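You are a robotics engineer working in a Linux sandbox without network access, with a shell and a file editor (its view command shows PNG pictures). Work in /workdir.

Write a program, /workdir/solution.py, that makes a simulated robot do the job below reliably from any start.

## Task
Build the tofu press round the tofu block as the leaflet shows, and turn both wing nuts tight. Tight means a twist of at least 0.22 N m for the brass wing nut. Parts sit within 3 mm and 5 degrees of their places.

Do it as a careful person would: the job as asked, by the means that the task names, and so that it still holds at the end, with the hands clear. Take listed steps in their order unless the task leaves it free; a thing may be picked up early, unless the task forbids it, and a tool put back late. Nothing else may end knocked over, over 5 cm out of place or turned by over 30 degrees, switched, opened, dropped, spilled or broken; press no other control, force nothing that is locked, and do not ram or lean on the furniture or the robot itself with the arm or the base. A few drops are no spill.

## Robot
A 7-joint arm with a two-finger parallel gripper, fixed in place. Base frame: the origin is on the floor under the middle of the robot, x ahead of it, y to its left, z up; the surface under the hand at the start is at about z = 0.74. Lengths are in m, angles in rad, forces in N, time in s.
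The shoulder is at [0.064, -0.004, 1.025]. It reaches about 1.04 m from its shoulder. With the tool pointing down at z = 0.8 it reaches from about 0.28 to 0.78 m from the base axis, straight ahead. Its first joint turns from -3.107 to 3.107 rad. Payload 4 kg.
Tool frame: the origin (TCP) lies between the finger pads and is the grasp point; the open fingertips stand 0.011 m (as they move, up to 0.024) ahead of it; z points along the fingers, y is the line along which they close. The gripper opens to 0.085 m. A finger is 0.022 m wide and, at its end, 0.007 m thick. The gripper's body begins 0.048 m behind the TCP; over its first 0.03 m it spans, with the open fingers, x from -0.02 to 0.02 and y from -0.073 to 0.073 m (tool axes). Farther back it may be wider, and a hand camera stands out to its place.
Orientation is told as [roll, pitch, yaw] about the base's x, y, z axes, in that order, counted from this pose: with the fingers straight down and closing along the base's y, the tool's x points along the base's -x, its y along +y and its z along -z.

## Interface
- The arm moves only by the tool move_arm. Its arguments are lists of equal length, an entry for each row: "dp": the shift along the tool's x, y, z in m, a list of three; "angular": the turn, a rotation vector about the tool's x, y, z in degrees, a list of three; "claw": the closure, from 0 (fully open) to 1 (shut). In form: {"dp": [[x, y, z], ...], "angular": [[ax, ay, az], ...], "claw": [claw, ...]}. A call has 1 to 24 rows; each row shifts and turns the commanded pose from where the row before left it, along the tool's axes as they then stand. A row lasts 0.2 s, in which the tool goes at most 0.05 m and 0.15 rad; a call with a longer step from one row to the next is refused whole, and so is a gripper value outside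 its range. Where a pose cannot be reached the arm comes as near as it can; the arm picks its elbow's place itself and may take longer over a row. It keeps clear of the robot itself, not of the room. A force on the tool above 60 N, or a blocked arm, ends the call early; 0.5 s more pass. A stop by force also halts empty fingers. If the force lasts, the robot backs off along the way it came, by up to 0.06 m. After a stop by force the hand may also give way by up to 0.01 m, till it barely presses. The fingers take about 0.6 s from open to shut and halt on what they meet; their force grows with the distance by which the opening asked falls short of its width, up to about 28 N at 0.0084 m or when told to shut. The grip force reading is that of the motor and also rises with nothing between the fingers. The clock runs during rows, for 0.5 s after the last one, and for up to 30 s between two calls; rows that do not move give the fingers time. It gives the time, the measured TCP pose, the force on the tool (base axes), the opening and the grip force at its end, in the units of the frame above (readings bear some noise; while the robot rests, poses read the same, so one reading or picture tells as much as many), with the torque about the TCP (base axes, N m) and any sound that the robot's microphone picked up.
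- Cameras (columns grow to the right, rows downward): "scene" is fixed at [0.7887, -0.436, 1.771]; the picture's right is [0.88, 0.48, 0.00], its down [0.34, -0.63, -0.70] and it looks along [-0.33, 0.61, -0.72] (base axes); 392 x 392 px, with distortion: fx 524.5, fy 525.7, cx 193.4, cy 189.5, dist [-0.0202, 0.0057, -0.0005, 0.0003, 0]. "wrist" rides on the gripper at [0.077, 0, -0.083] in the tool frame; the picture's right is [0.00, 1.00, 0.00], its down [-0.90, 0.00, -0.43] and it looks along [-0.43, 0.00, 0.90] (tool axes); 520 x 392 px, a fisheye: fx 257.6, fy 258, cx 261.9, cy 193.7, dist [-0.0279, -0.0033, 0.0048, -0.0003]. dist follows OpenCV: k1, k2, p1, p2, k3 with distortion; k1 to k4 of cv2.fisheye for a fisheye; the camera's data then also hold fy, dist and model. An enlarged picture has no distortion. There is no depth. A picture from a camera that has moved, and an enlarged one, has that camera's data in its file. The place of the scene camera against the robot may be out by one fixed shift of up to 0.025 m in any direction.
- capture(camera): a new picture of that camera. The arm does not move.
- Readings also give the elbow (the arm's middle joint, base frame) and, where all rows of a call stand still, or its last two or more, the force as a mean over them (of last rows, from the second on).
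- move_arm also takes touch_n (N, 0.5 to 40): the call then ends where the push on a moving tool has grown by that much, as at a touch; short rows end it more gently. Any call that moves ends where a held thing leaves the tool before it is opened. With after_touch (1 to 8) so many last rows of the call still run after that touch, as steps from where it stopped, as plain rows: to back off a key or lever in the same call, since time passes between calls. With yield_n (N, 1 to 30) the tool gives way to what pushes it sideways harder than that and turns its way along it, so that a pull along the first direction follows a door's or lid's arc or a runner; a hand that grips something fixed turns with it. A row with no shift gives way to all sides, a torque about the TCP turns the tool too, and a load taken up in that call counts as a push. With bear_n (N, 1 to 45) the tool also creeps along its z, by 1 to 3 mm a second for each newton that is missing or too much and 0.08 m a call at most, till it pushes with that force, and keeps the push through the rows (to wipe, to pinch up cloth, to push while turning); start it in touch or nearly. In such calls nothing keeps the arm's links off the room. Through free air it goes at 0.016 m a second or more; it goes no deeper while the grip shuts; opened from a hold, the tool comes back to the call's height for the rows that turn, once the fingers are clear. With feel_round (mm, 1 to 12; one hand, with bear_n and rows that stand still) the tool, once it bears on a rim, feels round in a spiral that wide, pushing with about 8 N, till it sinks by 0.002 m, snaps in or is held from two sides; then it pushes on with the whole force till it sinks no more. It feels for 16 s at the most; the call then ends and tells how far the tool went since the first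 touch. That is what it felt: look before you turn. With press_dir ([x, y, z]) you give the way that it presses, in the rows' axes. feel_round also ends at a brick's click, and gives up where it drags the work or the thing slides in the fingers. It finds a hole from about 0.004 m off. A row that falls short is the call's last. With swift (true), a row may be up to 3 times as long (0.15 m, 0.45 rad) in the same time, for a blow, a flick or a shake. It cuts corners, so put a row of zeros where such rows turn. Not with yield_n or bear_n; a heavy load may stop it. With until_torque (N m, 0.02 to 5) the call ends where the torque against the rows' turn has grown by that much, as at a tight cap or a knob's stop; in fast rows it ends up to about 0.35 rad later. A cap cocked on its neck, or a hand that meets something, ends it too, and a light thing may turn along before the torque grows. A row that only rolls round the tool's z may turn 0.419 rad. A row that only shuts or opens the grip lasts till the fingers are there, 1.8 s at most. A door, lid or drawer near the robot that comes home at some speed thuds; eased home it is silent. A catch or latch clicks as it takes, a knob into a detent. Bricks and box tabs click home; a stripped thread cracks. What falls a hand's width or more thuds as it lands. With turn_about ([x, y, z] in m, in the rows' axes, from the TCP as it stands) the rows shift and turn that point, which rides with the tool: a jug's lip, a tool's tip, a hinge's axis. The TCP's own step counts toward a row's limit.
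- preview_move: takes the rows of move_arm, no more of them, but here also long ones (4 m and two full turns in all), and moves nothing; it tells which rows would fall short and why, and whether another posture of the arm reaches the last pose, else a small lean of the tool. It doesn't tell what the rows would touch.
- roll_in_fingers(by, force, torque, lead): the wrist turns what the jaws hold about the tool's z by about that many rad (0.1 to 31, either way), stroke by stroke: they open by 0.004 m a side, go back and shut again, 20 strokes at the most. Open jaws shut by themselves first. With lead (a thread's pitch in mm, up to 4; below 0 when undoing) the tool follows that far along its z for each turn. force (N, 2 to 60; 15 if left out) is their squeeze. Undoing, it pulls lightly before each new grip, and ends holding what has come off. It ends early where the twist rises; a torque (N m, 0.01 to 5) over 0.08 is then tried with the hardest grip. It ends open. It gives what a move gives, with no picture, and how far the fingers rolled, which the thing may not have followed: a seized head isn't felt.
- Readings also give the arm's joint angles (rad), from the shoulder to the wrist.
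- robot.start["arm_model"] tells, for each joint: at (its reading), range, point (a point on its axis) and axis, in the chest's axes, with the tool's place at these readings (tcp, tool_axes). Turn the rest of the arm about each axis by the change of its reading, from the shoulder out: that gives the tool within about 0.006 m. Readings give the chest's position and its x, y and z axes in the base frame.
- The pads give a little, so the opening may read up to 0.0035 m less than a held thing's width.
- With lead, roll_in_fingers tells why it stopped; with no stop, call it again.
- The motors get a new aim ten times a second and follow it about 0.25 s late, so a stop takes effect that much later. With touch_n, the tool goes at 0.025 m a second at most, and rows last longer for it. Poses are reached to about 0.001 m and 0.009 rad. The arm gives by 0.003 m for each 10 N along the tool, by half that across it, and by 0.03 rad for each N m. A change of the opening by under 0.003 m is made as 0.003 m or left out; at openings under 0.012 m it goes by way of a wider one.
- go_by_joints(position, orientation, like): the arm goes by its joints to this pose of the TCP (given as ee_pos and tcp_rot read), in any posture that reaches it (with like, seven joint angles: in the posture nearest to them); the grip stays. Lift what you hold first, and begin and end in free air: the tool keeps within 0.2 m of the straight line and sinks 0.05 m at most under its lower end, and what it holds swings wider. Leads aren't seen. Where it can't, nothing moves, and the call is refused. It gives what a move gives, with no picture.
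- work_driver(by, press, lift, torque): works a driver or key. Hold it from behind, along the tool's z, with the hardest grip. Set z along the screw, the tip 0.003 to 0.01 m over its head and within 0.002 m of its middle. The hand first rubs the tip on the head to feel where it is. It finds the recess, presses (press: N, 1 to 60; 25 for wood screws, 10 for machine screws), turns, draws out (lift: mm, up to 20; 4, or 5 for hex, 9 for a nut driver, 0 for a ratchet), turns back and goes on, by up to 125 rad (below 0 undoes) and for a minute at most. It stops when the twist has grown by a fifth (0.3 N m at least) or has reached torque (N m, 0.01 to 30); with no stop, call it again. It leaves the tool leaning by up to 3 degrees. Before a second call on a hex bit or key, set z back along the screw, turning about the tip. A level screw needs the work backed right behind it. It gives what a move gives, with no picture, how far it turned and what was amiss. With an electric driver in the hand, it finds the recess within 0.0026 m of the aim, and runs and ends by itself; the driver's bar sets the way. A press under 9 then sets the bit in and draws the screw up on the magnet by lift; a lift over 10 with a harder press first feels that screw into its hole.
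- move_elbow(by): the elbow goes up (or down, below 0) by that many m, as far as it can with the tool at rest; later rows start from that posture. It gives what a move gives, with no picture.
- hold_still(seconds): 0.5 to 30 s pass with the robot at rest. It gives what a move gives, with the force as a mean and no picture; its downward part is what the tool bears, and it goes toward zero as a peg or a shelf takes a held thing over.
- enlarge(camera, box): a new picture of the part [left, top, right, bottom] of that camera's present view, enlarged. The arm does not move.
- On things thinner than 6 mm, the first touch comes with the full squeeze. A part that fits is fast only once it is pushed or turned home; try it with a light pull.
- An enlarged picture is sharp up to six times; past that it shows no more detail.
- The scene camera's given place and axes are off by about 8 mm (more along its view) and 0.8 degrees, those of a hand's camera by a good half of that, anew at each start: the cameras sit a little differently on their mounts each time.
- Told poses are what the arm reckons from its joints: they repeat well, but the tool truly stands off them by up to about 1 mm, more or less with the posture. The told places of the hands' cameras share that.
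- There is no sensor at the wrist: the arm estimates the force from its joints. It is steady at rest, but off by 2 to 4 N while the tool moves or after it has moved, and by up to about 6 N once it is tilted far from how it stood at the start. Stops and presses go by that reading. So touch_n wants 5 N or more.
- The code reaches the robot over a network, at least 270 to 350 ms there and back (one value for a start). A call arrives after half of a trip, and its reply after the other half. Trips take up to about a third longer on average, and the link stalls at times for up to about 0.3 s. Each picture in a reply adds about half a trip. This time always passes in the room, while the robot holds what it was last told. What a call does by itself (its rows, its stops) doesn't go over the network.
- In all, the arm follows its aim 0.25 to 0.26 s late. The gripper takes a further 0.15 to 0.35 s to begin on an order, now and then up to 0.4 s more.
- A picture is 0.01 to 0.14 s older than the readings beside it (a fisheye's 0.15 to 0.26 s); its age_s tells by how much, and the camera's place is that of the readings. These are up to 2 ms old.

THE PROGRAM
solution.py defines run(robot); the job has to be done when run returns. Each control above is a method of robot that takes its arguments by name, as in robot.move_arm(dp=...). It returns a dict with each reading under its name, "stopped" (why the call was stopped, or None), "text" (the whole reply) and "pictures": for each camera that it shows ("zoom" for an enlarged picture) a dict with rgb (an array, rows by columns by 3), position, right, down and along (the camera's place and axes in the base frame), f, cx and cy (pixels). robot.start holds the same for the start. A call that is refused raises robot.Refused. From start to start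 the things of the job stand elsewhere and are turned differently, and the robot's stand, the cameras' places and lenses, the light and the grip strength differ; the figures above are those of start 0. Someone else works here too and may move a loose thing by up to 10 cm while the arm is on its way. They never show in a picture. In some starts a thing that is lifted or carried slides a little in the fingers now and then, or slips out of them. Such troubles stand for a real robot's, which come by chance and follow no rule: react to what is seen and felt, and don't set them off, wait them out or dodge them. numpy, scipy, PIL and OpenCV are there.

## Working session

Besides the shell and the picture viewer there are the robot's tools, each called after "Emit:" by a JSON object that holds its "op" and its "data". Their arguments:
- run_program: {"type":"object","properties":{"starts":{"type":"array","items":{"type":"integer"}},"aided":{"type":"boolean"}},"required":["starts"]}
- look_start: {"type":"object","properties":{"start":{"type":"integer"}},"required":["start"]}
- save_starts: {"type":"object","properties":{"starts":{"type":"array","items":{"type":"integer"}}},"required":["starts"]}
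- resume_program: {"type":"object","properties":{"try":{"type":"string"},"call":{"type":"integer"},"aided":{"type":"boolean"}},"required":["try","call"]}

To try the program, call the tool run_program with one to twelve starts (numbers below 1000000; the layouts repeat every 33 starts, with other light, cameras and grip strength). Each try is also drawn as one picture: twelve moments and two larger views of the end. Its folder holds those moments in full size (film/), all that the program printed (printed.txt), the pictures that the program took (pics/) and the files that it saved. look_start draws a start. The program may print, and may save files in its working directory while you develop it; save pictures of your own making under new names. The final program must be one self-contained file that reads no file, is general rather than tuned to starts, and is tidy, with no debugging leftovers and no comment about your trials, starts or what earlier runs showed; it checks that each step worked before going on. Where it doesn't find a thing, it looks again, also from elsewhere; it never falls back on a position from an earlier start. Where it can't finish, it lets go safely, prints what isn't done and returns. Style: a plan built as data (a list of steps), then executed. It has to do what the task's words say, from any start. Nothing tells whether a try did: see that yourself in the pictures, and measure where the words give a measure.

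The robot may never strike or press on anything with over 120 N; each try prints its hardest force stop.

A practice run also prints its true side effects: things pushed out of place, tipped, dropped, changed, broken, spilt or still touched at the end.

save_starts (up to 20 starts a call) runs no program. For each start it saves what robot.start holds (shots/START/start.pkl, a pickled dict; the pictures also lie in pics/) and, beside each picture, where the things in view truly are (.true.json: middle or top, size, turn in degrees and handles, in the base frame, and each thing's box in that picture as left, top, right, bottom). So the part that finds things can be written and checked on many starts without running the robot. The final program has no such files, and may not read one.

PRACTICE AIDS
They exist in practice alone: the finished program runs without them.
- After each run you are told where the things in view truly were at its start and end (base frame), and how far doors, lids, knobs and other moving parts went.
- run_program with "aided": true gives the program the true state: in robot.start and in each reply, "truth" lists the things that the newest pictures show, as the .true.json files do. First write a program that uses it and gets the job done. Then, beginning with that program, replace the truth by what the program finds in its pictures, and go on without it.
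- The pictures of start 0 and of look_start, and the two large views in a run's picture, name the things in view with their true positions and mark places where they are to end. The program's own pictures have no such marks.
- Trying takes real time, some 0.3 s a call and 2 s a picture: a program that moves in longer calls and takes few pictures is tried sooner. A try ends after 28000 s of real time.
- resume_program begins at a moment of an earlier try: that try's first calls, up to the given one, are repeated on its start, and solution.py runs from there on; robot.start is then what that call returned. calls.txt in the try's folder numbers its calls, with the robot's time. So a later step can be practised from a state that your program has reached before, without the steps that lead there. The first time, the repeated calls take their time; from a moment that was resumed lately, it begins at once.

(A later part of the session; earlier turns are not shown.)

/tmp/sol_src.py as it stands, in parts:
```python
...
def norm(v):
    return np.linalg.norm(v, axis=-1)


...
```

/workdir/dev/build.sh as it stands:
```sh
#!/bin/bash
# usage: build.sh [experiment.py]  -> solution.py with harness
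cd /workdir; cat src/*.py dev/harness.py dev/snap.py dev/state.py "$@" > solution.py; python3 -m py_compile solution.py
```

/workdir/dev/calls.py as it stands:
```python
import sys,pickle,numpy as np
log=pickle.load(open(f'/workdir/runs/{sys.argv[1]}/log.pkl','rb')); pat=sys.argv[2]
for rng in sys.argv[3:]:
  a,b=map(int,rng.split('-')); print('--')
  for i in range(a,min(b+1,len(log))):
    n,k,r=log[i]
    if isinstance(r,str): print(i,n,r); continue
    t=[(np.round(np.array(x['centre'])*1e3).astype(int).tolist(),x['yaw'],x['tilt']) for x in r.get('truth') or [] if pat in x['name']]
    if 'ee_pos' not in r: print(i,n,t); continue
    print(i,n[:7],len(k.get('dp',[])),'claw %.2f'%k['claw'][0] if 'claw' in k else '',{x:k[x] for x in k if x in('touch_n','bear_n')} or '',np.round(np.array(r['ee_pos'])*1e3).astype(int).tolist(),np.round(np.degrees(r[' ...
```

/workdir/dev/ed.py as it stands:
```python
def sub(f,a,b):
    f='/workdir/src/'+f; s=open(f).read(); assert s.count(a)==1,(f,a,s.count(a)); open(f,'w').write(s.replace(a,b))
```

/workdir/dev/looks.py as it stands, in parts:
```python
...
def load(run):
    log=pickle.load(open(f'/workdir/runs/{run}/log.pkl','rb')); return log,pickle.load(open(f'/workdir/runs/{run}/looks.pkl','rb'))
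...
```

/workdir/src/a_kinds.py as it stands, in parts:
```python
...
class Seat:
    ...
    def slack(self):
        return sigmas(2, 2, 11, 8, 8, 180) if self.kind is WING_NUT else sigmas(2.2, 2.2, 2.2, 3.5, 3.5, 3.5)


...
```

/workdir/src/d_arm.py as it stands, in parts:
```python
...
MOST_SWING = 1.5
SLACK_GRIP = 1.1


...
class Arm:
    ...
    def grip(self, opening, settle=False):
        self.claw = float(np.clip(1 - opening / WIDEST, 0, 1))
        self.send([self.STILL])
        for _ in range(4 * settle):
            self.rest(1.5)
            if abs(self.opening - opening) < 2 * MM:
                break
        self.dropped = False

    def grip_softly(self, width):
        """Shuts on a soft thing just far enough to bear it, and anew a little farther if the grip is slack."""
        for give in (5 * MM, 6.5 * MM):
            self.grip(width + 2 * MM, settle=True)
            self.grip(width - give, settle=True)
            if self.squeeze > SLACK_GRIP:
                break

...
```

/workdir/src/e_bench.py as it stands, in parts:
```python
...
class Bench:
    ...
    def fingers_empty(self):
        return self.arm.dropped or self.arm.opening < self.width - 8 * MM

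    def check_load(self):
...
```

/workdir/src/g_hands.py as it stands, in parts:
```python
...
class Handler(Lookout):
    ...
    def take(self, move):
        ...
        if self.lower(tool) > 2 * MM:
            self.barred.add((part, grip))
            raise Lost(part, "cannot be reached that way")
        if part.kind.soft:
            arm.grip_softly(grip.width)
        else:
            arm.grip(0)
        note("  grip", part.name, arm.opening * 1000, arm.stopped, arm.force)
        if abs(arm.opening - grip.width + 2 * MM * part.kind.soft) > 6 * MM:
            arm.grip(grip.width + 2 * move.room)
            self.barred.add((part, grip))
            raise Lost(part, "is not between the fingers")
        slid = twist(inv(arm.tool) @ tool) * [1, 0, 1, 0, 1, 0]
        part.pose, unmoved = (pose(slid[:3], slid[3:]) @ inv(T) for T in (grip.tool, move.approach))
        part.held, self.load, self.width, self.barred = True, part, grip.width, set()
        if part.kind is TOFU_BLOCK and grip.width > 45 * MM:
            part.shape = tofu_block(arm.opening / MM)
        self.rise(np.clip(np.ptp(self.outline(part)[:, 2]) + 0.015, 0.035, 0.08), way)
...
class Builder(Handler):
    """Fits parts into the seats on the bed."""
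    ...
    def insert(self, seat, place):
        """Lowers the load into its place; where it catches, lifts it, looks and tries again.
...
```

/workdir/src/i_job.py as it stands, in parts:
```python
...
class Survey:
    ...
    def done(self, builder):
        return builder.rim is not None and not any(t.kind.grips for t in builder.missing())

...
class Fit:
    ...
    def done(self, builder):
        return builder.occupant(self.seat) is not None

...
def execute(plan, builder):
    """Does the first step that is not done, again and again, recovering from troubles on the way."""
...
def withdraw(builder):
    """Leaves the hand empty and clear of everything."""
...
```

```bash
cd /workdir && python3 dev/calls.py 047_start6 "tofu block" 111-119 | cut -c1-220; python3 - <<'EOF'
import pickle
log=pickle.load(open('/workdir/runs/047_start6/log.pkl','rb'))
for i in (115,116): print(log[i][2]['text'][:500]); print([x['size'] for x in log[i][2]['truth'] if 'tofu block' in x['name']])
print([[x['size'] for x in r.get('truth') or [] if 'tofu block' in x['name']] for n,k,r in log[110:260:10] if isinstance(r,dict)])
EOF
sed -n 112,118p runs/047_start6/calls.txt
cat > solution.py <<'EOF'
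import numpy as np
def grip(robot, mm, n=3):
    claw=1-mm/85.3
    r=robot.move_arm(dp=[[0,0,0]], angular=[[0,0,0]], claw=[claw])
    rs=[r]+[robot.hold_still(seconds=0.5) for i in range(n)]
    return rs
def run(robot):
    for mm in (45,47):
      for k in range(16):
        grip(robot,54,0)
        rs=grip(robot,mm)
        print(mm,' '.join('%.1f/%.1f'%(r['opening']*1e3,r['gripper_force']) for r in rs), [x.get('size')[1] for x in rs[-1].get('truth') or [] if 'tofu block' in x['name']])
    grip(robot,60)
EOF
```

```text
--
111 move_ar 3 claw 0.18  [407, -160, 813] [0, 0, -117] op 0.0704 gf 0.2 F [0.4, -2.7, -0.1]   [([408, -160, 765], -117.0, 0)]
112 move_ar 13 claw 0.18 {'touch_n': 9} [408, -161, 773] [0, 0, -117] op 0.0704 gf 0.2 F [-0.3, 0.6, 0.6]   [([408, -160, 765], -117.0, 0)]
113 move_ar 1 claw 0.37  [408, -161, 773] [0, 0, -117] op 0.0544 gf 0.0 F [-0.4, 0.6, 0.6]   [([408, -160, 765], -117.0, 0)]
114 hold_st 0   [408, -161, 773] [0, 0, -117] op 0.0544 gf 0.1 F [-0.3, 0.5, 0.6]   [([408, -160, 765], -117.0, 0)]
115 move_ar 1 claw 0.45  [408, -161, 774] [0, 0, -117] op 0.0424 gf 16.7 F [-0.2, -0.4, 3.3]   [([409, -161, 765], -117.0, 0)]
116 hold_st 0   [408, -161, 773] [0, 0, -117] op 0.0476 gf 2.0 F [-0.9, 0.5, 0.0]   [([409, -161, 765], -117.0, 0)]
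117 move_ar 8 claw 0.45  [408, -161, 781] [1, 0, -117] op 0.0472 gf 1.1 F [0.6, -1.0, -3.2] stopped in row 1: the held thing left the tool; the commande  [([409, -161, 773], -117.0, 0)]
118 move_ar 1 claw 0.18  [408, -160, 781] [0, 0, -117] op 0.07 gf 0.0 F [0.6, 1.7, -0.6]   [([408, -161, 765], -117.0, 0)]
119 move_ar 8 claw 0.18  [408, -161, 841] [0, 0, -117] op 0.07 gf 0.0 F [0.2, -0.5, 0.7]   [([408, -161, 765], -117.0, 0)]
clock: 253.1
ee_pos: [0.4079, -0.1609, 0.7737]
tcp_rot: [0.005, -0.005, -2.048]
wrist_force: [-0.2, -0.4, 3.3]
mean force: [-0.5, 0.01, 1.08]
wrist_torque: [0.03, -0.15, 0.03]
opening: 0.0424
gripper_force: 16.7
joint angles: [-0.44, 0.623, -0.012, 2.072, 0.03, 0.442, 1.497]
elbow: [0.28, -0.1088, 1.3668]
joints allow a turn about the tool's z of: [5.76, -2.618]
chest position: [-0.0, 0.0002, 1.0248]
chest axes: [[1.0, 0.0, 0.0], [0.0, 1.0, 0.0], [0.0, 0.0, 1.0]]
[[0.088, 0.052, 0.04]]
clock: 255.4
ee_pos: [0.4081, -0.1608, 0.7728]
tcp_rot: [0.007, -0.005, -2.047]
wrist_force: [-0.9, 0.5, 0.0]
mean force: [-0.37, 0.08, 0.98]
wrist_torque: [-0.02, -0.3, -0.06]
opening: 0.0476
gripper_force: 2.0
joint angles: [-0.44, 0.625, -0.012, 2.072, 0.031, 0.438, 1.497]
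elbow: [0.281, -0.1101, 1.366]
chest position: [-0.0, 0.0002, 1.0248]
chest axes: [[1.0, 0.0, 0.0], [0.0, 1.0, 0.0], [0.0, 0.0, 1.0]]
[[0.088, 0.052, 0.04]]
[[[0.088, 0.052, 0.04]], [[0.088, 0.052, 0.04]], [[0.088, 0.052, 0.04]], [[0.088, 0.052, 0.04]], [[0.088, 0.052, 0.04]], [[0.088, 0.052, 0.04]], [[0.088, 0.052, 0.04]], [[0.088, 0.052, 0.04]], [[0.088, 0.052, 0.04]], [[0.088, 0.052, 0.04]], [[0.088, 0.052, 0.04]], [[0.088, 0.052, 0.04]], [[0.088, 0.052, 0.04]], [[0.088, 0.052, 0.04]], [[0.088, 0.052, 0.04]]]
112 247.8 s move_arm
113 249.4 s move_arm
114 251.8 s hold_still
115 253.1 s move_arm
116 255.4 s hold_still
117 256.3 s move_arm
118 257.8 s move_arm
```

Emit:
{"op": "resume_program", "data": {"try": "047_start6", "call": 114, "aided": true}}

```text
start 6: the program ran to its end; ended at 478 s after 164 calls; force stops 0; side effects: none; picture: runs/055_start6/film.png
truly, at the start (base frame, m): steel press bed middle [0.473, 0.082, 0.805], turned -84.0 degrees; slatted drain board middle [0.639, 0.156, 0.747], turned 147.0 degrees; firm tofu block middle [0.408, -0.16, 0.765], turned -117.0 degrees; long side board middle [0.562, 0.329, 0.78], turned -99.0 degrees; long side board middle [0.612, 0.321, 0.78], turned -99.0 degrees; short end board middle [0.464, 0.345, 0.776], turned -99.0 degrees; short end board middle [0.513, 0.337, 0.776], turned -99.0 degrees; press lid middle [0.49, -0.417, 0.755], turned -92.0 degrees; dark cross bar middle [0.666, -0.321, 0.747], turned 146.0 degrees; brass wing nut middle [0.332, 0.092, 0.749], turned 101.0 degrees; brass wing nut middle [0.318, 0.329, 0.749], turned -97.0 degrees; blue tofu dish middle [0.408, -0.16, 0.745], turned -114.0 degrees
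truly, at the end (base frame, m): steel press bed middle [0.473, 0.082, 0.805], turned -84.0 degrees; slatted drain board middle [0.474, 0.081, 0.765], turned -84.0 degrees; firm tofu block middle [0.408, -0.16, 0.765], turned -117.0 degrees; long side board middle [0.612, 0.321, 0.78], turned -99.0 degrees; short end board middle [0.464, 0.345, 0.776], turned -99.0 degrees; press lid middle [0.49, -0.417, 0.755], turned -92.0 degrees; dark cross bar middle [0.666, -0.321, 0.747], turned 146.0 degrees; brass wing nut middle [0.332, 0.092, 0.749], turned 101.0 degrees; brass wing nut middle [0.318, 0.329, 0.749], turned -97.0 degrees; blue tofu dish middle [0.408, -0.161, 0.745], turned -114.0 degrees
45 45.6/4.3 45.6/3.6 45.6/4.3 45.6/4.1 [0.052]
45 46.0/4.3 46.0/4.4 46.0/4.0 46.0/4.3 [0.052]
45 46.0/3.9 46.0/3.7 46.4/4.3 46.0/3.9 [0.052]
45 46.4/3.4 46.4/3.5 46.4/3.7 46.4/4.1 [0.052]
45 45.6/4.2 45.6/4.4 45.6/4.6 45.6/4.5 [0.052]
45 43.6/24.3 45.2/1.8 45.2/1.4 45.2/1.4 [0.052]
45 44.4/4.8 44.0/2.8 44.0/3.2 44.0/2.8 [0.052]
45 45.6/1.9 45.6/2.7 45.6/2.1 45.6/1.9 [0.052]
45 45.2/1.7 45.2/2.2 45.2/2.5 45.2/2.1 [0.052]
45 45.2/2.2 45.2/2.0 45.2/2.3 45.2/2.2 [0.052]
45 44.8/6.8 45.6/2.6 45.6/2.3 45.6/2.1 [0.052]
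45 45.2/2.0 45.6/2.4 45.6/2.0 45.6/2.4 [0.052]
45 44.8/2.9 44.8/2.4 44.8/2.9 44.8/2.3 [0.052]
45 45.6/2.0 45.6/1.5 45.6/2.2 45.6/2.1 [0.052]
45 45.2/2.2 45.2/1.4 45.2/2.0 45.2/2.4 [0.052]
45 42.0/21.4 46.0/1.8 47.6/0.6 45.6/1.5 [0.052]
47 46.0/1.7 45.6/1.3 45.6/1.4 45.6/2.0 [0.052]
47 47.2/1.7 47.2/0.8 47.2/1.0 47.2/0.7 [0.052]
47 47.2/1.0 47.2/0.8 47.2/1.0 47.2/0.7 [0.052]
47 46.0/2.0 46.0/1.7 46.0/1.7 46.0/1.6 [0.052]
47 47.2/1.0 47.2/1.0 47.2/1.1 47.2/0.7 [0.052]
47 46.0/2.2 46.0/2.1 46.0/1.2 46.0/1.7 [0.052]
47 47.2/1.1 47.2/1.5 47.2/1.0 47.2/0.6 [0.052]
47 45.6/2.5 45.6/1.9 45.6/1.6 45.6/2.0 [0.052]
47 46.0/2.4 45.6/2.1 45.6/1.7 45.6/1.4 [0.052]
47 46.8/1.2 46.8/0.0 46.8/1.8 46.8/1.4 [0.052]
47 47.2/1.1 47.2/1.1 47.2/0.5 47.2/0.4 [0.052]
47 46.0/1.9 45.6/1.5 45.6/1.3 45.6/1.2 [0.052]
47 47.2/0.6 47.2/0.6 47.2/1.2 47.2/1.4 [0.052]
47 47.2/0.7 47.2/0.8 47.2/1.1 47.2/0.1 [0.052]
47 46.0/1.4 46.0/1.8 46.0/1.8 46.0/0.8 [0.052]
47 47.2/0.8 47.2/0.6 47.2/0.8 47.2/0.5 [0.052]
```

```bash
cd /workdir && ls -l --time-style=full-iso runs/052_start*/printed.txt dev/solution_v1.py | awk '{print $7,$9}' && cat > solution.py <<'EOF'
import numpy as np
def C(mm): return 1-mm/85.3
def poll(robot):
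    return robot.move_arm(dp=[[0,0,0]], angular=[[0,0,0]], claw=[C(45)])
def run(robot):
    robot.move_arm(dp=[[0,0,0]], angular=[[0,0,0]], claw=[C(60)])
    robot.move_arm(dp=[[0,0,-0.02]]*4, angular=[[0,0,0]]*4, claw=[C(60)]*4)
    r=robot.preview_move(dp=[[0,0,0]], angular=[[0,0,0]], claw=[C(60)])
    print(list(r.keys()))
    for k in range(24):
        robot.move_arm(dp=[[0,0,0]], angular=[[0,0,0]], claw=[C(54)])
        r0=robot.hold_still(seconds=1)
        r=robot.move_arm(dp=[[0,0,0.0003*(-1)**k]], angular=[[0,0,0]], claw=[C(45)])
        rs=[r]+[robot.hold_still(seconds=0.5) for i in range(2)]
        print('%.1f'%(r0['opening']*1e3),' '.join('%.2f:%.1f/%.1f'%(r['clock']-r0['clock'],r['opening']*1e3,r['gripper_force']) for r in rs))
EOF
```

```text
03:51:33.304115910 dev/solution_v1.py
04:52:52.484061823 runs/052_start1321/printed.txt
04:54:12.381876800 runs/052_start1655/printed.txt
04:44:14.244116869 runs/052_start1988/printed.txt
04:38:41.370106859 runs/052_start2319/printed.txt
04:37:29.235452545 runs/052_start990/printed.txt
```

Emit:
{"op": "resume_program", "data": {"try": "047_start6", "call": 114}}

```text
start 6: the program ran to its end; ended at 432 s after 123 calls; force stops 0; side effects: none; picture: runs/056_start6/film.png
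truly, at the start (base frame, m): steel press bed middle [0.473, 0.082, 0.805], turned -84.0 degrees; slatted drain board middle [0.639, 0.156, 0.747], turned 147.0 degrees; firm tofu block middle [0.408, -0.16, 0.765], turned -117.0 degrees; long side board middle [0.562, 0.329, 0.78], turned -99.0 degrees; long side board middle [0.612, 0.321, 0.78], turned -99.0 degrees; short end board middle [0.464, 0.345, 0.776], turned -99.0 degrees; short end board middle [0.513, 0.337, 0.776], turned -99.0 degrees; press lid middle [0.49, -0.417, 0.755], turned -92.0 degrees; dark cross bar middle [0.666, -0.321, 0.747], turned 146.0 degrees; brass wing nut middle [0.332, 0.092, 0.749], turned 101.0 degrees; brass wing nut middle [0.318, 0.329, 0.749], turned -97.0 degrees; blue tofu dish middle [0.408, -0.16, 0.745], turned -114.0 degrees
truly, at the end (base frame, m): steel press bed middle [0.473, 0.082, 0.805], turned -84.0 degrees; slatted drain board middle [0.474, 0.081, 0.765], turned -84.0 degrees; firm tofu block middle [0.408, -0.16, 0.765], turned -117.0 degrees; short end board middle [0.464, 0.345, 0.776], turned -99.0 degrees; short end board middle [0.513, 0.337, 0.776], turned -99.0 degrees; press lid middle [0.49, -0.417, 0.755], turned -92.0 degrees; dark cross bar middle [0.666, -0.321, 0.747], turned 146.0 degrees; brass wing nut middle [0.332, 0.092, 0.749], turned 101.0 degrees; brass wing nut middle [0.318, 0.329, 0.749], turned -97.0 degrees; blue tofu dish middle [0.408, -0.16, 0.745], turned -114.0 degrees
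['stopped', 'text', 'every row is in reach', 'pictures']
54.4 1.50:45.2/0.0 2.80:45.2/0.1 4.20:45.2/0.0
54.4 1.30:45.2/0.0 2.60:45.2/0.2 4.00:45.2/0.0
54.4 1.30:45.2/0.0 2.60:45.2/0.1 4.00:45.2/0.1
54.4 1.50:45.2/0.1 2.90:45.2/0.1 4.20:45.2/0.0
54.4 1.50:45.2/0.0 2.80:45.2/0.0 4.20:45.2/0.0
54.4 1.30:45.2/0.0 2.60:45.2/0.0 4.00:45.2/0.1
54.4 1.30:45.2/0.0 2.60:45.2/0.0 4.00:45.2/0.0
54.4 1.50:45.2/0.0 2.80:45.2/0.1 4.20:45.2/0.1
54.4 1.30:45.2/0.1 2.60:45.2/0.0 4.00:45.2/0.1
54.4 1.30:45.2/0.1 2.60:45.2/0.0 4.00:45.2/0.0
54.4 1.50:45.2/0.0 2.90:45.2/0.0 4.20:45.2/0.0
54.4 1.40:45.2/0.0 2.80:45.2/0.1 4.20:45.2/0.0
54.4 1.50:45.2/0.0 2.80:45.2/0.0 4.20:45.2/0.0
54.4 1.50:45.2/0.0 2.80:45.2/0.0 4.20:45.2/0.1
54.4 1.50:45.2/0.0 2.90:45.2/0.1 4.20:45.2/0.0
54.4 1.50:45.2/0.0 2.90:45.2/0.0 4.20:45.2/0.0
54.4 1.30:45.2/0.1 2.70:45.2/0.0 4.00:45.2/0.0
54.4 1.50:45.2/0.0 2.90:45.2/0.0 4.20:45.2/0.1
54.4 1.40:45.2/0.1 2.80:45.2/0.2 4.10:45.2/0.0
54.4 1.40:45.2/0.1 2.80:45.2/0.1 4.10:45.2/0.1
54.4 1.40:45.2/0.1 2.80:45.2/0.0 4.10:45.2/0.0
54.4 1.50:45.2/0.0 2.80:45.2/0.1 4.20:45.2/0.1
54.4 1.50:45.2/0.1 2.80:45.2/0.1 4.20:45.2/0.1
54.4 1.50:45.2/0.1 2.80:45.2/0.0 4.20:45.2/0.1
```

```bash
cd /workdir && cat > solution.py <<'EOF'
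import numpy as np
def grip(robot, mm, n=2):
    claw=1-mm/85.3
    r=robot.move_arm(dp=[[0,0,0]], angular=[[0,0,0]], claw=[claw])
    rs=[r]+[robot.hold_still(seconds=0.5) for i in range(n)]
    print(mm,' '.join('%.1f/%.1f'%(r['opening']*1e3,r['gripper_force']) for r in rs), [x.get('size')[1] for x in rs[-1].get('truth') or [] if 'tofu block' in x['name']], rs[0].get('sound'))
def run(robot):
    grip(robot,45); grip(robot,0,6); grip(robot,54); grip(robot,45); grip(robot,41); grip(robot,38); grip(robot,70)
    robot.move_arm(dp=[[0,0,-0.02]]*3, angular=[[0,0,0]]*3, claw=[0.18]*3)
    robot.enlarge(camera='wrist', box=[160,130,360,330])
EOF
```

```text
(no output)
```

Emit:
{"op": "resume_program", "data": {"try": "047_start6", "call": 114, "aided": true}}

```text
start 6: the program ran to its end; ended at 290 s after 27 calls; force stops 0; side effects: none; picture: runs/057_start6/film.png
truly, at the start (base frame, m): steel press bed middle [0.473, 0.082, 0.805], turned -84.0 degrees; slatted drain board middle [0.639, 0.156, 0.747], turned 147.0 degrees; firm tofu block middle [0.408, -0.16, 0.765], turned -117.0 degrees; long side board middle [0.562, 0.329, 0.78], turned -99.0 degrees; long side board middle [0.612, 0.321, 0.78], turned -99.0 degrees; short end board middle [0.464, 0.345, 0.776], turned -99.0 degrees; short end board middle [0.513, 0.337, 0.776], turned -99.0 degrees; press lid middle [0.49, -0.417, 0.755], turned -92.0 degrees; dark cross bar middle [0.666, -0.321, 0.747], turned 146.0 degrees; brass wing nut middle [0.332, 0.092, 0.749], turned 101.0 degrees; brass wing nut middle [0.318, 0.329, 0.749], turned -97.0 degrees; blue tofu dish middle [0.408, -0.16, 0.745], turned -114.0 degrees
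truly, at the end (base frame, m): steel press bed middle [0.473, 0.082, 0.805], turned -84.0 degrees; slatted drain board middle [0.474, 0.081, 0.765], turned -84.0 degrees; firm tofu block middle [0.409, -0.161, 0.765], turned -117.0 degrees; short end board middle [0.464, 0.345, 0.776], turned -99.0 degrees; short end board middle [0.513, 0.337, 0.776], turned -99.0 degrees; press lid middle [0.49, -0.417, 0.755], turned -92.0 degrees; dark cross bar middle [0.666, -0.321, 0.747], turned 146.0 degrees; brass wing nut middle [0.332, 0.092, 0.749], turned 101.0 degrees; brass wing nut middle [0.318, 0.329, 0.749], turned -97.0 degrees; blue tofu dish middle [0.408, -0.16, 0.745], turned -114.0 degrees
45 45.6/4.6 45.6/3.8 45.6/4.0 [0.052] None
0 30.0/27.5 24.0/26.0 22.4/27.2 22.4/27.1 22.4/27.0 22.4/27.3 22.4/27.4 [0.052] None
54 54.0/0.1 54.0/0.1 54.0/0.0 [0.052] None
45 44.8/0.1 44.8/0.2 44.8/0.1 [0.052] None
41 40.8/0.0 40.8/0.0 40.8/0.1 [0.052] None
38 38.0/0.0 38.0/0.0 38.0/0.1 [0.052] None
70 70.0/0.0 70.0/0.1 70.0/0.0 [0.052] None
```

```bash
cd /workdir && cat > dev/x9.py <<'EOF'
import numpy as np
def C(mm): return float(1-mm/85.3)
def rows(robot, mms, wig=0.0):
    n=len(mms)
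    return robot.move_arm(dp=[[wig*(-1)**i,0,0] for i in range(n)], angular=[[0,0,0]]*n, claw=[C(m) for m in mms])
def close(robot, mode, w):
    if mode=='single7': rows(robot,[w+2]); return [rows(robot,[w-7])]
    if mode=='single5': rows(robot,[w+2]); return [rows(robot,[w-5])]
    if mode=='ramp': rows(robot,[w+2]); return [rows(robot,list(np.linspace(w+2,w-7,11)[1:]),0.0002)]
    if mode=='steps': rows(robot,[w+2.6]); return [rows(robot,[w-0.6]),rows(robot,[w-3.8]),rows(robot,[w-7])]
    if mode=='far': rows(robot,[w+14]); return [rows(robot,[w-7])]
def run(robot):
    w=52.0
    for mode in MODES:
        out=[]; ev=0
        for k in range(N):
            rs=close(robot,mode,w); rs+=[robot.hold_still(seconds=0.5) for i in range(3)]
            op=rs[-1]['opening']*1e3; f=np.mean([r['gripper_force'] for r in rs[-2:]])
            est=op+f/0.66
            peak=max(r['gripper_force'] for r in rs)
            hit=est<w-1.3 or peak>8
            out.append('%.1f/%.1f%s'%(op-w,f,'!(%.0f,%.1f)'%(peak,w-est) if hit else ''))
            if hit:
                ev+=1
                rs=[robot.hold_still(seconds=0.5) for i in range(4)]
                w=min(w,rs[-1]['opening']*1e3+np.mean([r['gripper_force'] for r in rs])/0.66)
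        print(mode,ev,'of',N,'w %.1f'%w,' '.join(out))
    rows(robot,[70])
EOF
(echo "MODES=['ramp','steps','single7']; N=24"; cat dev/x9.py) > solution.py
```

```text
(no output)
```

Emit:
{"op": "resume_program", "data": {"try": "047_start6", "call": 114}}

```text
start 6: the program ran to its end; ended at 956 s after 461 calls; force stops 0; side effects: none; picture: runs/058_start6/film.png
truly, at the start (base frame, m): steel press bed middle [0.473, 0.082, 0.805], turned -84.0 degrees; slatted drain board middle [0.639, 0.156, 0.747], turned 147.0 degrees; firm tofu block middle [0.408, -0.16, 0.765], turned -117.0 degrees; long side board middle [0.562, 0.329, 0.78], turned -99.0 degrees; long side board middle [0.612, 0.321, 0.78], turned -99.0 degrees; short end board middle [0.464, 0.345, 0.776], turned -99.0 degrees; short end board middle [0.513, 0.337, 0.776], turned -99.0 degrees; press lid middle [0.49, -0.417, 0.755], turned -92.0 degrees; dark cross bar middle [0.666, -0.321, 0.747], turned 146.0 degrees; brass wing nut middle [0.332, 0.092, 0.749], turned 101.0 degrees; brass wing nut middle [0.318, 0.329, 0.749], turned -97.0 degrees; blue tofu dish middle [0.408, -0.16, 0.745], turned -114.0 degrees
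truly, at the end (base frame, m): steel press bed middle [0.473, 0.082, 0.805], turned -84.0 degrees; slatted drain board middle [0.474, 0.081, 0.765], turned -84.0 degrees; firm tofu block middle [0.408, -0.161, 0.765], turned -118.0 degrees; long side board middle [0.612, 0.321, 0.78], turned -99.0 degrees; short end board middle [0.464, 0.345, 0.776], turned -99.0 degrees; press lid middle [0.49, -0.417, 0.755], turned -92.0 degrees; dark cross bar middle [0.666, -0.321, 0.747], turned 146.0 degrees; brass wing nut middle [0.332, 0.092, 0.749], turned 101.0 degrees; brass wing nut middle [0.318, 0.329, 0.749], turned -97.0 degrees; blue tofu dish middle [0.408, -0.16, 0.745], turned -114.0 degrees
ramp 2 of 24 w 46.3 -6.8/4.5 -6.0/4.0 -6.8/4.8 -6.0/3.4 -6.0/4.0 -6.8/4.2 -6.4/4.0 -6.0/3.3 -6.4/4.0 -6.0/4.0 -6.4/2.4!(3,2.8) -6.2/5.8 -5.8/5.2 -6.2/6.2 -5.8/4.8 -5.8/5.1 -6.2/5.1 -6.2/4.0 -6.6/4.8 -6.2/4.3 -6.2/2.9!(4,1.8) -6.3/5.5 -5.9/4.8 -5.5/4.4
steps 5 of 24 w 41.7 -5.9/4.8 -6.3/5.3 -6.3/6.0 -6.7/6.0 -6.3/5.6 -6.3/3.4!(22,1.2) -6.5/5.5 -6.1/4.1 -6.5/4.3 -6.1/3.6!(20,0.7) -6.6/5.0 -6.2/4.8 -6.2/4.5 -6.6/4.8 -6.6/5.2 -6.2/5.0 -6.2/5.2 -6.6/5.0 -6.6/5.3 -6.6/1.9!(9,3.7) -6.7/4.6 -6.7/3.5!(6,1.4) -6.4/3.9!(22,0.5) -6.5/5.0
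single7 6 of 24 w 39.5 -6.1/3.9!(24,0.2) -6.8/5.8 -6.0/3.5 -6.0/3.2 -6.0/3.3 -6.0/3.0!(4,1.5) -5.8/4.2 -5.8/4.2 -5.8/3.8 -5.8/4.0!(21,-0.3) -5.8/3.6 -6.2/4.0!(8,0.2) -6.2/5.2 -5.8/4.3 -5.8/4.1 -6.2/5.3 -5.8/4.8!(20,-1.5) -6.1/4.2!(10,-0.2) -5.5/4.0 -6.3/4.9 -6.3/4.8 -5.9/4.0 -5.9/3.8 -5.9/3.8
```

```bash
cd /workdir && (echo "MODES=['single7','ramp','single5','ramp']; N=24"; cat dev/x9.py) > solution.py
```

```text
(no output)
```

Emit:
{"op": "resume_program", "data": {"try": "052_start2319", "call": 117}}

```text
start 2319: the program ran to its end; ended at 1029 s after 493 calls; force stops 0; side effects: none; picture: runs/059_start2319/film.png
truly, at the start (base frame, m): steel press bed middle [0.426, 0.154, 0.805], turned 178.0 degrees; slatted drain board middle [0.6, 0.103, 0.747], turned 116.0 degrees; firm tofu block middle [0.453, -0.165, 0.765], turned -99.0 degrees; long side board middle [0.637, 0.388, 0.78], turned -102.0 degrees; long side board middle [0.686, 0.378, 0.78], turned -102.0 degrees; short end board middle [0.539, 0.409, 0.776], turned -102.0 degrees; short end board middle [0.588, 0.399, 0.776], turned -102.0 degrees; press lid middle [0.406, -0.372, 0.755], turned 126.0 degrees; dark cross bar middle [0.66, -0.253, 0.747], turned 49.0 degrees; brass wing nut middle [0.321, 0.402, 0.749], turned 122.0 degrees; brass wing nut middle [0.519, 0.259, 0.749], turned -19.0 degrees; board rack middle [0.612, 0.394, 0.749], turned -102.0 degrees
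truly, at the end (base frame, m): steel press bed middle [0.426, 0.154, 0.805], turned 178.0 degrees; slatted drain board middle [0.427, 0.153, 0.765], turned 177.0 degrees; firm tofu block middle [0.453, -0.166, 0.765], turned -99.0 degrees; long side board middle [0.637, 0.388, 0.78], turned -102.0 degrees; long side board middle [0.686, 0.378, 0.78], turned -102.0 degrees; short end board middle [0.539, 0.409, 0.776], turned -102.0 degrees; short end board middle [0.588, 0.399, 0.776], turned -102.0 degrees; press lid middle [0.406, -0.372, 0.755], turned 126.0 degrees; dark cross bar middle [0.66, -0.253, 0.747], turned 49.0 degrees; blue tofu dish middle [0.452, -0.164, 0.745], turned -96.0 degrees
single7 0 of 24 w 52.0 -5.3/3.9 -5.9/4.0 -5.6/3.8 -5.3/3.0 -5.6/4.3 -5.3/3.4 -5.9/4.5 -5.6/3.8 -5.3/3.4 -5.6/4.0 -5.3/4.2 -5.9/3.6 -5.6/3.5 -5.3/3.5 -5.6/4.3 -5.3/3.8 -5.6/4.1 -5.6/3.6 -5.3/3.2 -5.6/3.9 -5.3/3.9 -5.6/4.5 -5.3/3.6 -5.9/4.0
ramp 2 of 24 w 49.6 -5.6/3.3 -5.9/4.2 -5.6/3.6 -5.9/4.0 -5.9/3.8 -5.6/3.9 -5.9/4.3 -5.9/3.5 -5.6/2.9 -5.3/3.1 -5.6/3.9 -5.9/3.7 -5.9/3.2 -6.6/3.5!(4,1.4) -5.8/3.5 -5.8/4.4 -6.1/3.7 -5.8/3.4 -6.1/3.6 -6.1/3.5 -6.1/3.5 -5.8/4.2 -6.1/4.0 -6.1/3.1!(14,1.4)
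single5 1 of 24 w 49.6 -4.2/3.5 -4.2/3.4 -3.5/3.3 -3.5/3.1 -3.5/3.2 -3.5/3.0 -3.5/2.5 -3.5/3.0 -3.5/3.0 -4.5/3.5 -4.2/3.1 -4.2/3.2 -3.5/3.0 -3.5/3.0 -3.5/3.4 -3.5/2.6 -3.5/3.0!(18,-1.1) -3.5/3.0 -3.5/2.5 -3.5/2.4 -4.5/3.2 -4.2/3.6 -4.2/3.1 -3.5/3.5
ramp 0 of 24 w 49.6 -5.1/3.6 -5.4/4.6 -5.4/4.6 -5.1/4.3 -6.1/5.0 -5.4/4.2 -5.4/5.0 -5.1/3.8 -5.1/4.2 -6.1/4.8 -5.1/3.6 -6.1/5.0 -5.1/4.1 -5.4/4.4 -5.1/3.9 -6.1/5.1 -5.4/4.6 -5.1/4.2 -5.4/4.5 -5.1/4.3 -5.4/5.0 -5.1/3.8 -5.4/4.3 -5.1/4.2
```

```bash
cd /workdir && cat > dev/t48.py <<'EOF'
import pickle,glob,sys,numpy as np
for d in sorted(glob.glob(sys.argv[1])):
    try: log=pickle.load(open(d+'/log.pkl','rb'))
    except Exception: continue
    prev=None
    for i,(n,k,r) in enumerate(log):
        if not isinstance(r,dict) or 'opening' not in r: continue
        if 'left the tool' in (r['stopped'] or '') and n=='move_arm' and prev is not None:
            tt=[(np.linalg.norm(np.array(t['centre'])-prev['ee_pos']),t['name']) for t in prev.get('truth') or [] if 'bed' not in t['name'] and 'dish' not in t['name'] and 'rack' not in t['name']]
            name=min(tt)[1] if tt else '?'
            def dz(x):
                c=[np.array(t['centre'])-x['ee_pos'] for t in x.get('truth') or [] if t['name']==name]
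                return min(np.linalg.norm(c,axis=1))*1e3 if c else np.nan
            print(d[5:],i,name[-10:],'claw %.2f'%k['claw'][0],'before %.1f/%.1f d%.0f'%(prev['opening']*1e3,prev['gripper_force'],dz(prev)),'at %.1f/%.1f d%.0f'%(r['opening']*1e3,r['gripper_force'],dz(r)),'z %.0f'%((r['ee_pos'][2]-0.74)*1e3))
        prev=r
    del log
EOF
python3 dev/t48.py 'runs/0[34][6-9]_*' | awk '{print}' | cut -c1-120 | tail -70
```

```text
046_start29 609 s wing nut claw 0.75 before 21.7/11.2 d20 at 20.9/0.0 d20 z 150
046_start29 630 s wing nut claw 0.75 before 22.4/13.6 d21 at 24.3/2.1 d21 z 151
046_start29 631 s wing nut claw 0.75 before 24.3/2.1 d21 at 23.6/7.8 d21 z 151
046_start29 823 s wing nut claw 0.75 before 21.7/15.1 d20 at 22.8/15.5 d21 z 151
046_start29 824 s wing nut claw 0.75 before 22.8/15.5 d21 at 28.5/2.5 d21 z 151
046_start29 825 s wing nut claw 0.75 before 28.5/2.5 d21 at 23.2/6.2 d21 z 151
046_start30 113 tofu block claw 0.45 before 48.1/2.5 d8 at 47.6/2.4 d18 z 85
046_start30 861 s wing nut claw 0.75 before 22.3/13.0 d20 at 21.6/0.4 d20 z 150
046_start30 1056 s wing nut claw 0.75 before 21.6/23.9 d20 at 23.7/7.6 d20 z 150
046_start32 118 tofu block claw 0.45 before 48.5/1.5 d8 at 48.1/1.2 d18 z 88
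046_start32 936 s wing nut claw 0.75 before 22.0/20.4 d19 at 23.9/6.2 d20 z 150
046_start66 634 s wing nut claw 0.75 before 22.0/17.5 d21 at 24.9/2.5 d20 z 150
046_start67 615 s wing nut claw 0.75 before 21.9/3.5 d21 at 29.7/1.9 d21 z 151
046_start67 616 s wing nut claw 0.75 before 29.7/1.9 d21 at 23.2/6.4 d22 z 152
046_start67 617 s wing nut claw 0.75 before 23.2/6.4 d22 at 30.8/1.3 d22 z 152
046_start67 808 s wing nut claw 0.75 before 21.6/11.4 d21 at 20.0/7.5 d22 z 152
046_start67 826 s wing nut claw 0.75 before 21.9/7.6 d21 at 28.9/1.3 d21 z 151
047_start2 619 s wing nut claw 0.75 before 22.1/17.3 d20 at 22.1/0.1 d20 z 150
047_start2 623 s wing nut claw 0.75 before 22.3/16.3 d20 at 23.2/0.0 d20 z 150
047_start2 820 s wing nut claw 0.75 before 21.1/10.8 d20 at 27.1/1.6 d20 z 150
047_start2 837 s wing nut claw 0.75 before 22.3/14.2 d20 at 23.6/10.3 d20 z 150
047_start22 658 s wing nut claw 0.75 before 22.0/10.5 d20 at 30.4/0.9 d21 z 151
047_start25 87 rain board claw 1.00 before 51.6/34.2 d21 at 40.4/0.2 d61 z 84
047_start25 150 tofu block claw 0.45 before 48.0/2.7 d8 at 50.0/0.0 d63 z 88
047_start25 679 s wing nut claw 0.75 before 18.4/16.2 d20 at 21.6/0.1 d20 z 150
047_start3 116 tofu block claw 0.45 before 47.5/1.9 d7 at 47.5/1.8 d13 z 182
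047_start3 387 press lid claw 1.00 before 22.0/26.1 d22 at 0.0/18.7 d68 z 83
047_start3 580 s wing nut claw 1.00 before 46.0/25.5 d20 at 24.0/2.7 d180 z 188
047_start3 989 s wing nut claw 0.75 before 18.5/16.5 d20 at 23.1/0.0 d20 z 150
047_start3 1008 s wing nut claw 0.75 before 21.1/10.2 d20 at 22.9/4.4 d20 z 150
047_start31 370 press lid claw 1.00 before 22.0/40.3 d22 at 0.0/33.0 d184 z 190
047_start31 709 s wing nut claw 0.75 before 21.1/10.9 d20 at 21.7/0.4 d20 z 150
047_start31 729 s wing nut claw 0.75 before 22.3/11.5 d20 at 23.2/7.7 d20 z 150
047_start31 980 s wing nut claw 0.75 before 20.8/20.4 d21 at 22.3/3.0 d20 z 150
047_start4 189 tofu block claw 0.45 before 48.5/4.0 d9 at 47.6/1.9 d10 z 53
047_start4 225 tofu block claw 0.45 before 47.9/2.1 d6 at 50.0/7.1 d37 z 62
047_start4 813 s wing nut claw 0.75 before 21.6/15.1 d20 at 23.1/5.1 d21 z 151
047_start4 837 s wing nut claw 1.00 before 46.1/22.6 d16 at 31.6/2.2 d50 z 58
047_start4 875 s wing nut claw 1.00 before 46.1/23.1 d17 at 0.0/13.0 d182 z 169
047_start6 117 tofu block claw 0.45 before 47.6/2.0 d8 at 47.2/1.1 d8 z 41
047_start6 565 s wing nut claw 1.00 before 46.0/33.9 d22 at 34.4/0.0 d194 z 185
047_start6 761 s wing nut claw 0.75 before 22.4/17.8 d20 at 21.2/0.0 d20 z 150
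047_start6 779 s wing nut claw 0.75 before 21.6/7.3 d20 at 23.2/6.2 d21 z 150
047_start7 105 tofu block claw 0.45 before 54.4/0.1 d7 at 48.1/0.9 d6 z 31
047_start7 854 s wing nut claw 0.75 before 22.3/18.1 d20 at 22.9/4.2 d20 z 150
047_start7 855 s wing nut claw 0.75 before 22.9/4.2 d20 at 27.5/2.3 d21 z 150
047_start7 1062 s wing nut claw 0.75 before 21.2/10.1 d20 at 24.5/2.3 d20 z 150
048_start4 116 s wing nut claw 0.75 before 22.4/2.4 d18 at 22.4/2.8 d19 z 149
048_start4 234 s wing nut claw 0.75 before 21.9/22.2 d19 at 23.1/3.4 d19 z 149
048_start4 237 s wing nut claw 0.75 before 21.9/21.6 d19 at 22.8/3.6 d19 z 149
048_start4 243 s wing nut claw 0.75 before 21.9/14.7 d20 at 23.1/5.4 d19 z 149
048_start4 255 s wing nut claw 0.75 before 21.9/21.7 d20 at 22.8/17.9 d20 z 150
048_start4 261 s wing nut claw 0.75 before 22.8/3.7 d20 at 23.1/5.7 d20 z 150
048_start4 264 s wing nut claw 0.75 before 23.1/3.2 d21 at 30.8/0.0 d21 z 150
048_start4 270 s wing nut claw 0.75 before 21.9/21.1 d21 at 23.1/5.4 d21 z 151
048_start4 273 s wing nut claw 0.75 before 23.1/4.6 d21 at 24.8/2.2 d21 z 151
048_start4 276 s wing nut claw 0.75 before 21.9/22.0 d21 at 23.1/4.3 d21 z 151
048_start4 282 s wing nut claw 0.75 before 21.9/21.5 d21 at 23.1/3.7 d22 z 151
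048_start4 285 s wing nut claw 0.75 before 21.9/21.8 d22 at 30.8/0.0 d22 z 151
048_start4 300 s wing nut claw 0.75 before 21.6/21.2 d22 at 23.1/4.2 d22 z 151
048_start4 306 s wing nut claw 0.75 before 21.9/22.3 d22 at 23.1/5.6 d21 z 151
048_start4 425 s wing nut claw 0.75 before 22.4/2.2 d21 at 22.8/16.3 d21 z 151
048_start4 534 s wing nut claw 0.75 before 21.9/15.1 d22 at 22.8/4.2 d22 z 152
048_start4 543 s wing nut claw 0.75 before 21.9/0.0 d21 at 22.8/13.7 d21 z 151
048_start4 552 s wing nut claw 0.75 before 21.9/16.8 d22 at 23.1/3.7 d22 z 152
048_start4 558 s wing nut claw 0.75 before 21.9/15.6 d22 at 24.8/2.7 d22 z 152
048_start4 561 s wing nut claw 0.75 before 22.8/4.4 d22 at 23.6/7.5 d23 z 152
048_start4 564 s wing nut claw 0.75 before 21.9/21.7 d23 at 30.8/0.1 d23 z 152
049_start4 133 s wing nut claw 0.75 before 22.4/16.7 d19 at 23.1/15.6 d19 z 149
049_start4 350 s wing nut claw 0.75 before 30.4/22.9 d25 at 21.6/1.0 d28 z 154
```

```bash
cd /workdir/dev && python3 - <<'EOF'
from ed import sub
sub('d_arm.py',"SLACK_GRIP = 1.1\n","NO_GRIP, SLACK_GRIP, DENTING_GRIP = 0.7, 2.5, 7.0\n")
sub('d_arm.py',"if abs(self.opening - opening) < 2 * MM:\n","if abs(self.opening - opening) < 2.5 * MM and self.squeeze < DENTING_GRIP:\n")
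sub('d_arm.py','''        """Shuts on a soft thing just far enough to bear it, and anew a little farther if the grip is slack."""
        for give in (5 * MM, 6.5 * MM):
            self.grip(width + 2 * MM, settle=True)
            self.grip(width - give, settle=True)
''','''        """Shuts on a soft thing just far enough to bear it, and a little farther if the grip is slack."""
        self.grip(width + 2 * MM)
        for give in (7 * MM, 10.2 * MM):
            self.grip(width - give, settle=True)
''')
sub('e_bench.py','''        return self.arm.dropped or self.arm.opening < self.width - 8 * MM
''','''        if self.load.kind.soft:
            return self.arm.squeeze < NO_GRIP
        return self.arm.dropped or self.arm.opening < self.width - 8 * MM
''')
sub('g_hands.py','''        if abs(arm.opening - grip.width + 2 * MM * part.kind.soft) > 6 * MM:
''','''        if arm.squeeze < NO_GRIP if part.kind.soft else abs(arm.opening - grip.width) > 6 * MM:
''')
EOF
cd .. && sed -n 25,60p src/g_hands.py; cat dev/harness.py | head -60
```

```text
        return moved

    def take(self, move):
        """Picks a part up; False if it was found so far from its place that the grip must be chosen anew."""
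        part, grip, arm = move.part, move.grip, self.arm
        way = way_out(part.pose @ move.approach)
        self.ready(grip.width + 2 * move.room)
        self.travel(shift(*way * HOVER) @ part.pose @ move.approach)
        mistakable = sum(part.resembles(t) for t in self.things if not t.seat) > 1
        if self.measure(part, least=0.73 if mistakable else FOUND) > 5 * MM:
            return False
        tool, part.seat = part.pose @ move.approach, None
        self.move(self.kin.within_reach(shift(*way * 0.04) @ tool))
        if self.lower(tool) > 2 * MM:
            self.barred.add((part, grip))
            raise Lost(part, "cannot be reached that way")
        if part.kind.soft:
            arm.grip_softly(grip.width)
        else:
            arm.grip(0)
        note("  grip", part.name, arm.opening * 1000, arm.stopped, arm.force)
        if arm.squeeze < NO_GRIP if part.kind.soft else abs(arm.opening - grip.width) > 6 * MM:
            arm.grip(grip.width + 2 * move.room)
            self.barred.add((part, grip))
            raise Lost(part, "is not between the fingers")
        slid = twist(inv(arm.tool) @ tool) * [1, 0, 1, 0, 1, 0]
        part.pose, unmoved = (pose(slid[:3], slid[3:]) @ inv(T) for T in (grip.tool, move.approach))
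        part.held, self.load, self.width, self.barred = True, part, grip.width, set()
        if part.kind is TOFU_BLOCK and grip.width > 45 * MM:
            part.shape = tofu_block(arm.opening / MM)
        self.rise(np.clip(np.ptp(self.outline(part)[:, 2]) + 0.015, 0.035, 0.08), way)
        self.measure(part, None if np.allclose(part.pose, unmoved) else unmoved)
        return True

    def let_go(self, room=ROOM):
        part = self.load

import pickle as _pk, time as _time, traceback as _tb
_run=run
def _clean(r):
    return {k:v for k,v in r.items() if k!='truth'}
class _Spy:
    def __init__(s,r): s._r=r; s.start=_clean(r.start); s.Refused=r.Refused; s.log=[('start',{},r.start)]; s.truth=r.start.get('truth')
    def __getattr__(s,n):
        f=getattr(s._r,n)
        def g(**k):
            try: r=f(**k)
            except s.Refused as e: s.log.append((n,k,str(e))); note('REFUSED',n,str(e)[:200]); raise
            s.log.append((n,k,r))
            if r.get('truth'): s.truth=r['truth']
            return _clean(r)
        return g
_F=open('note.txt','w')
def note(*a):
    print(*[np.round(x,2).tolist() if isinstance(x,(np.ndarray,float,np.floating)) else x for x in a],file=_F,flush=True)
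def tw(T): return twist(T)*[1e3,1e3,1e3,1/DEG,1/DEG,1/DEG]
def run(robot):
    spy=_Spy(robot)
    try: globals().get('main',_run)(spy)
    except Exception: note(_tb.format_exc()); print(_tb.format_exc()[-600:])
    finally: _pk.dump(spy.log,open('log.pkl','wb'))
```

```bash
cd /workdir && python3 - <<'EOF'
import sys; sys.path.insert(0,'dev')
import os; os.chdir('dev')
from ed import sub
sub('g_hands.py','''        if arm.squeeze < NO_GRIP if part.kind.soft else abs(arm.opening - grip.width) > 6 * MM:
''','''        missed = arm.squeeze < NO_GRIP if part.kind.soft else abs(arm.opening - grip.width) > 6 * MM
        if missed:
''')
EOF
cat > /tmp/first.py <<'EOF'

def main(robot):
    b=Builder(robot,[step.seat for step in PLAN if isinstance(step, Fit)])
    try: execute(PLAN[:3],b)
    finally: withdraw(b)
    print('undone',[s.title for s in PLAN[:3] if not s.done(b)])
EOF
dev/build.sh /tmp/first.py
```

```text
(no output)
```

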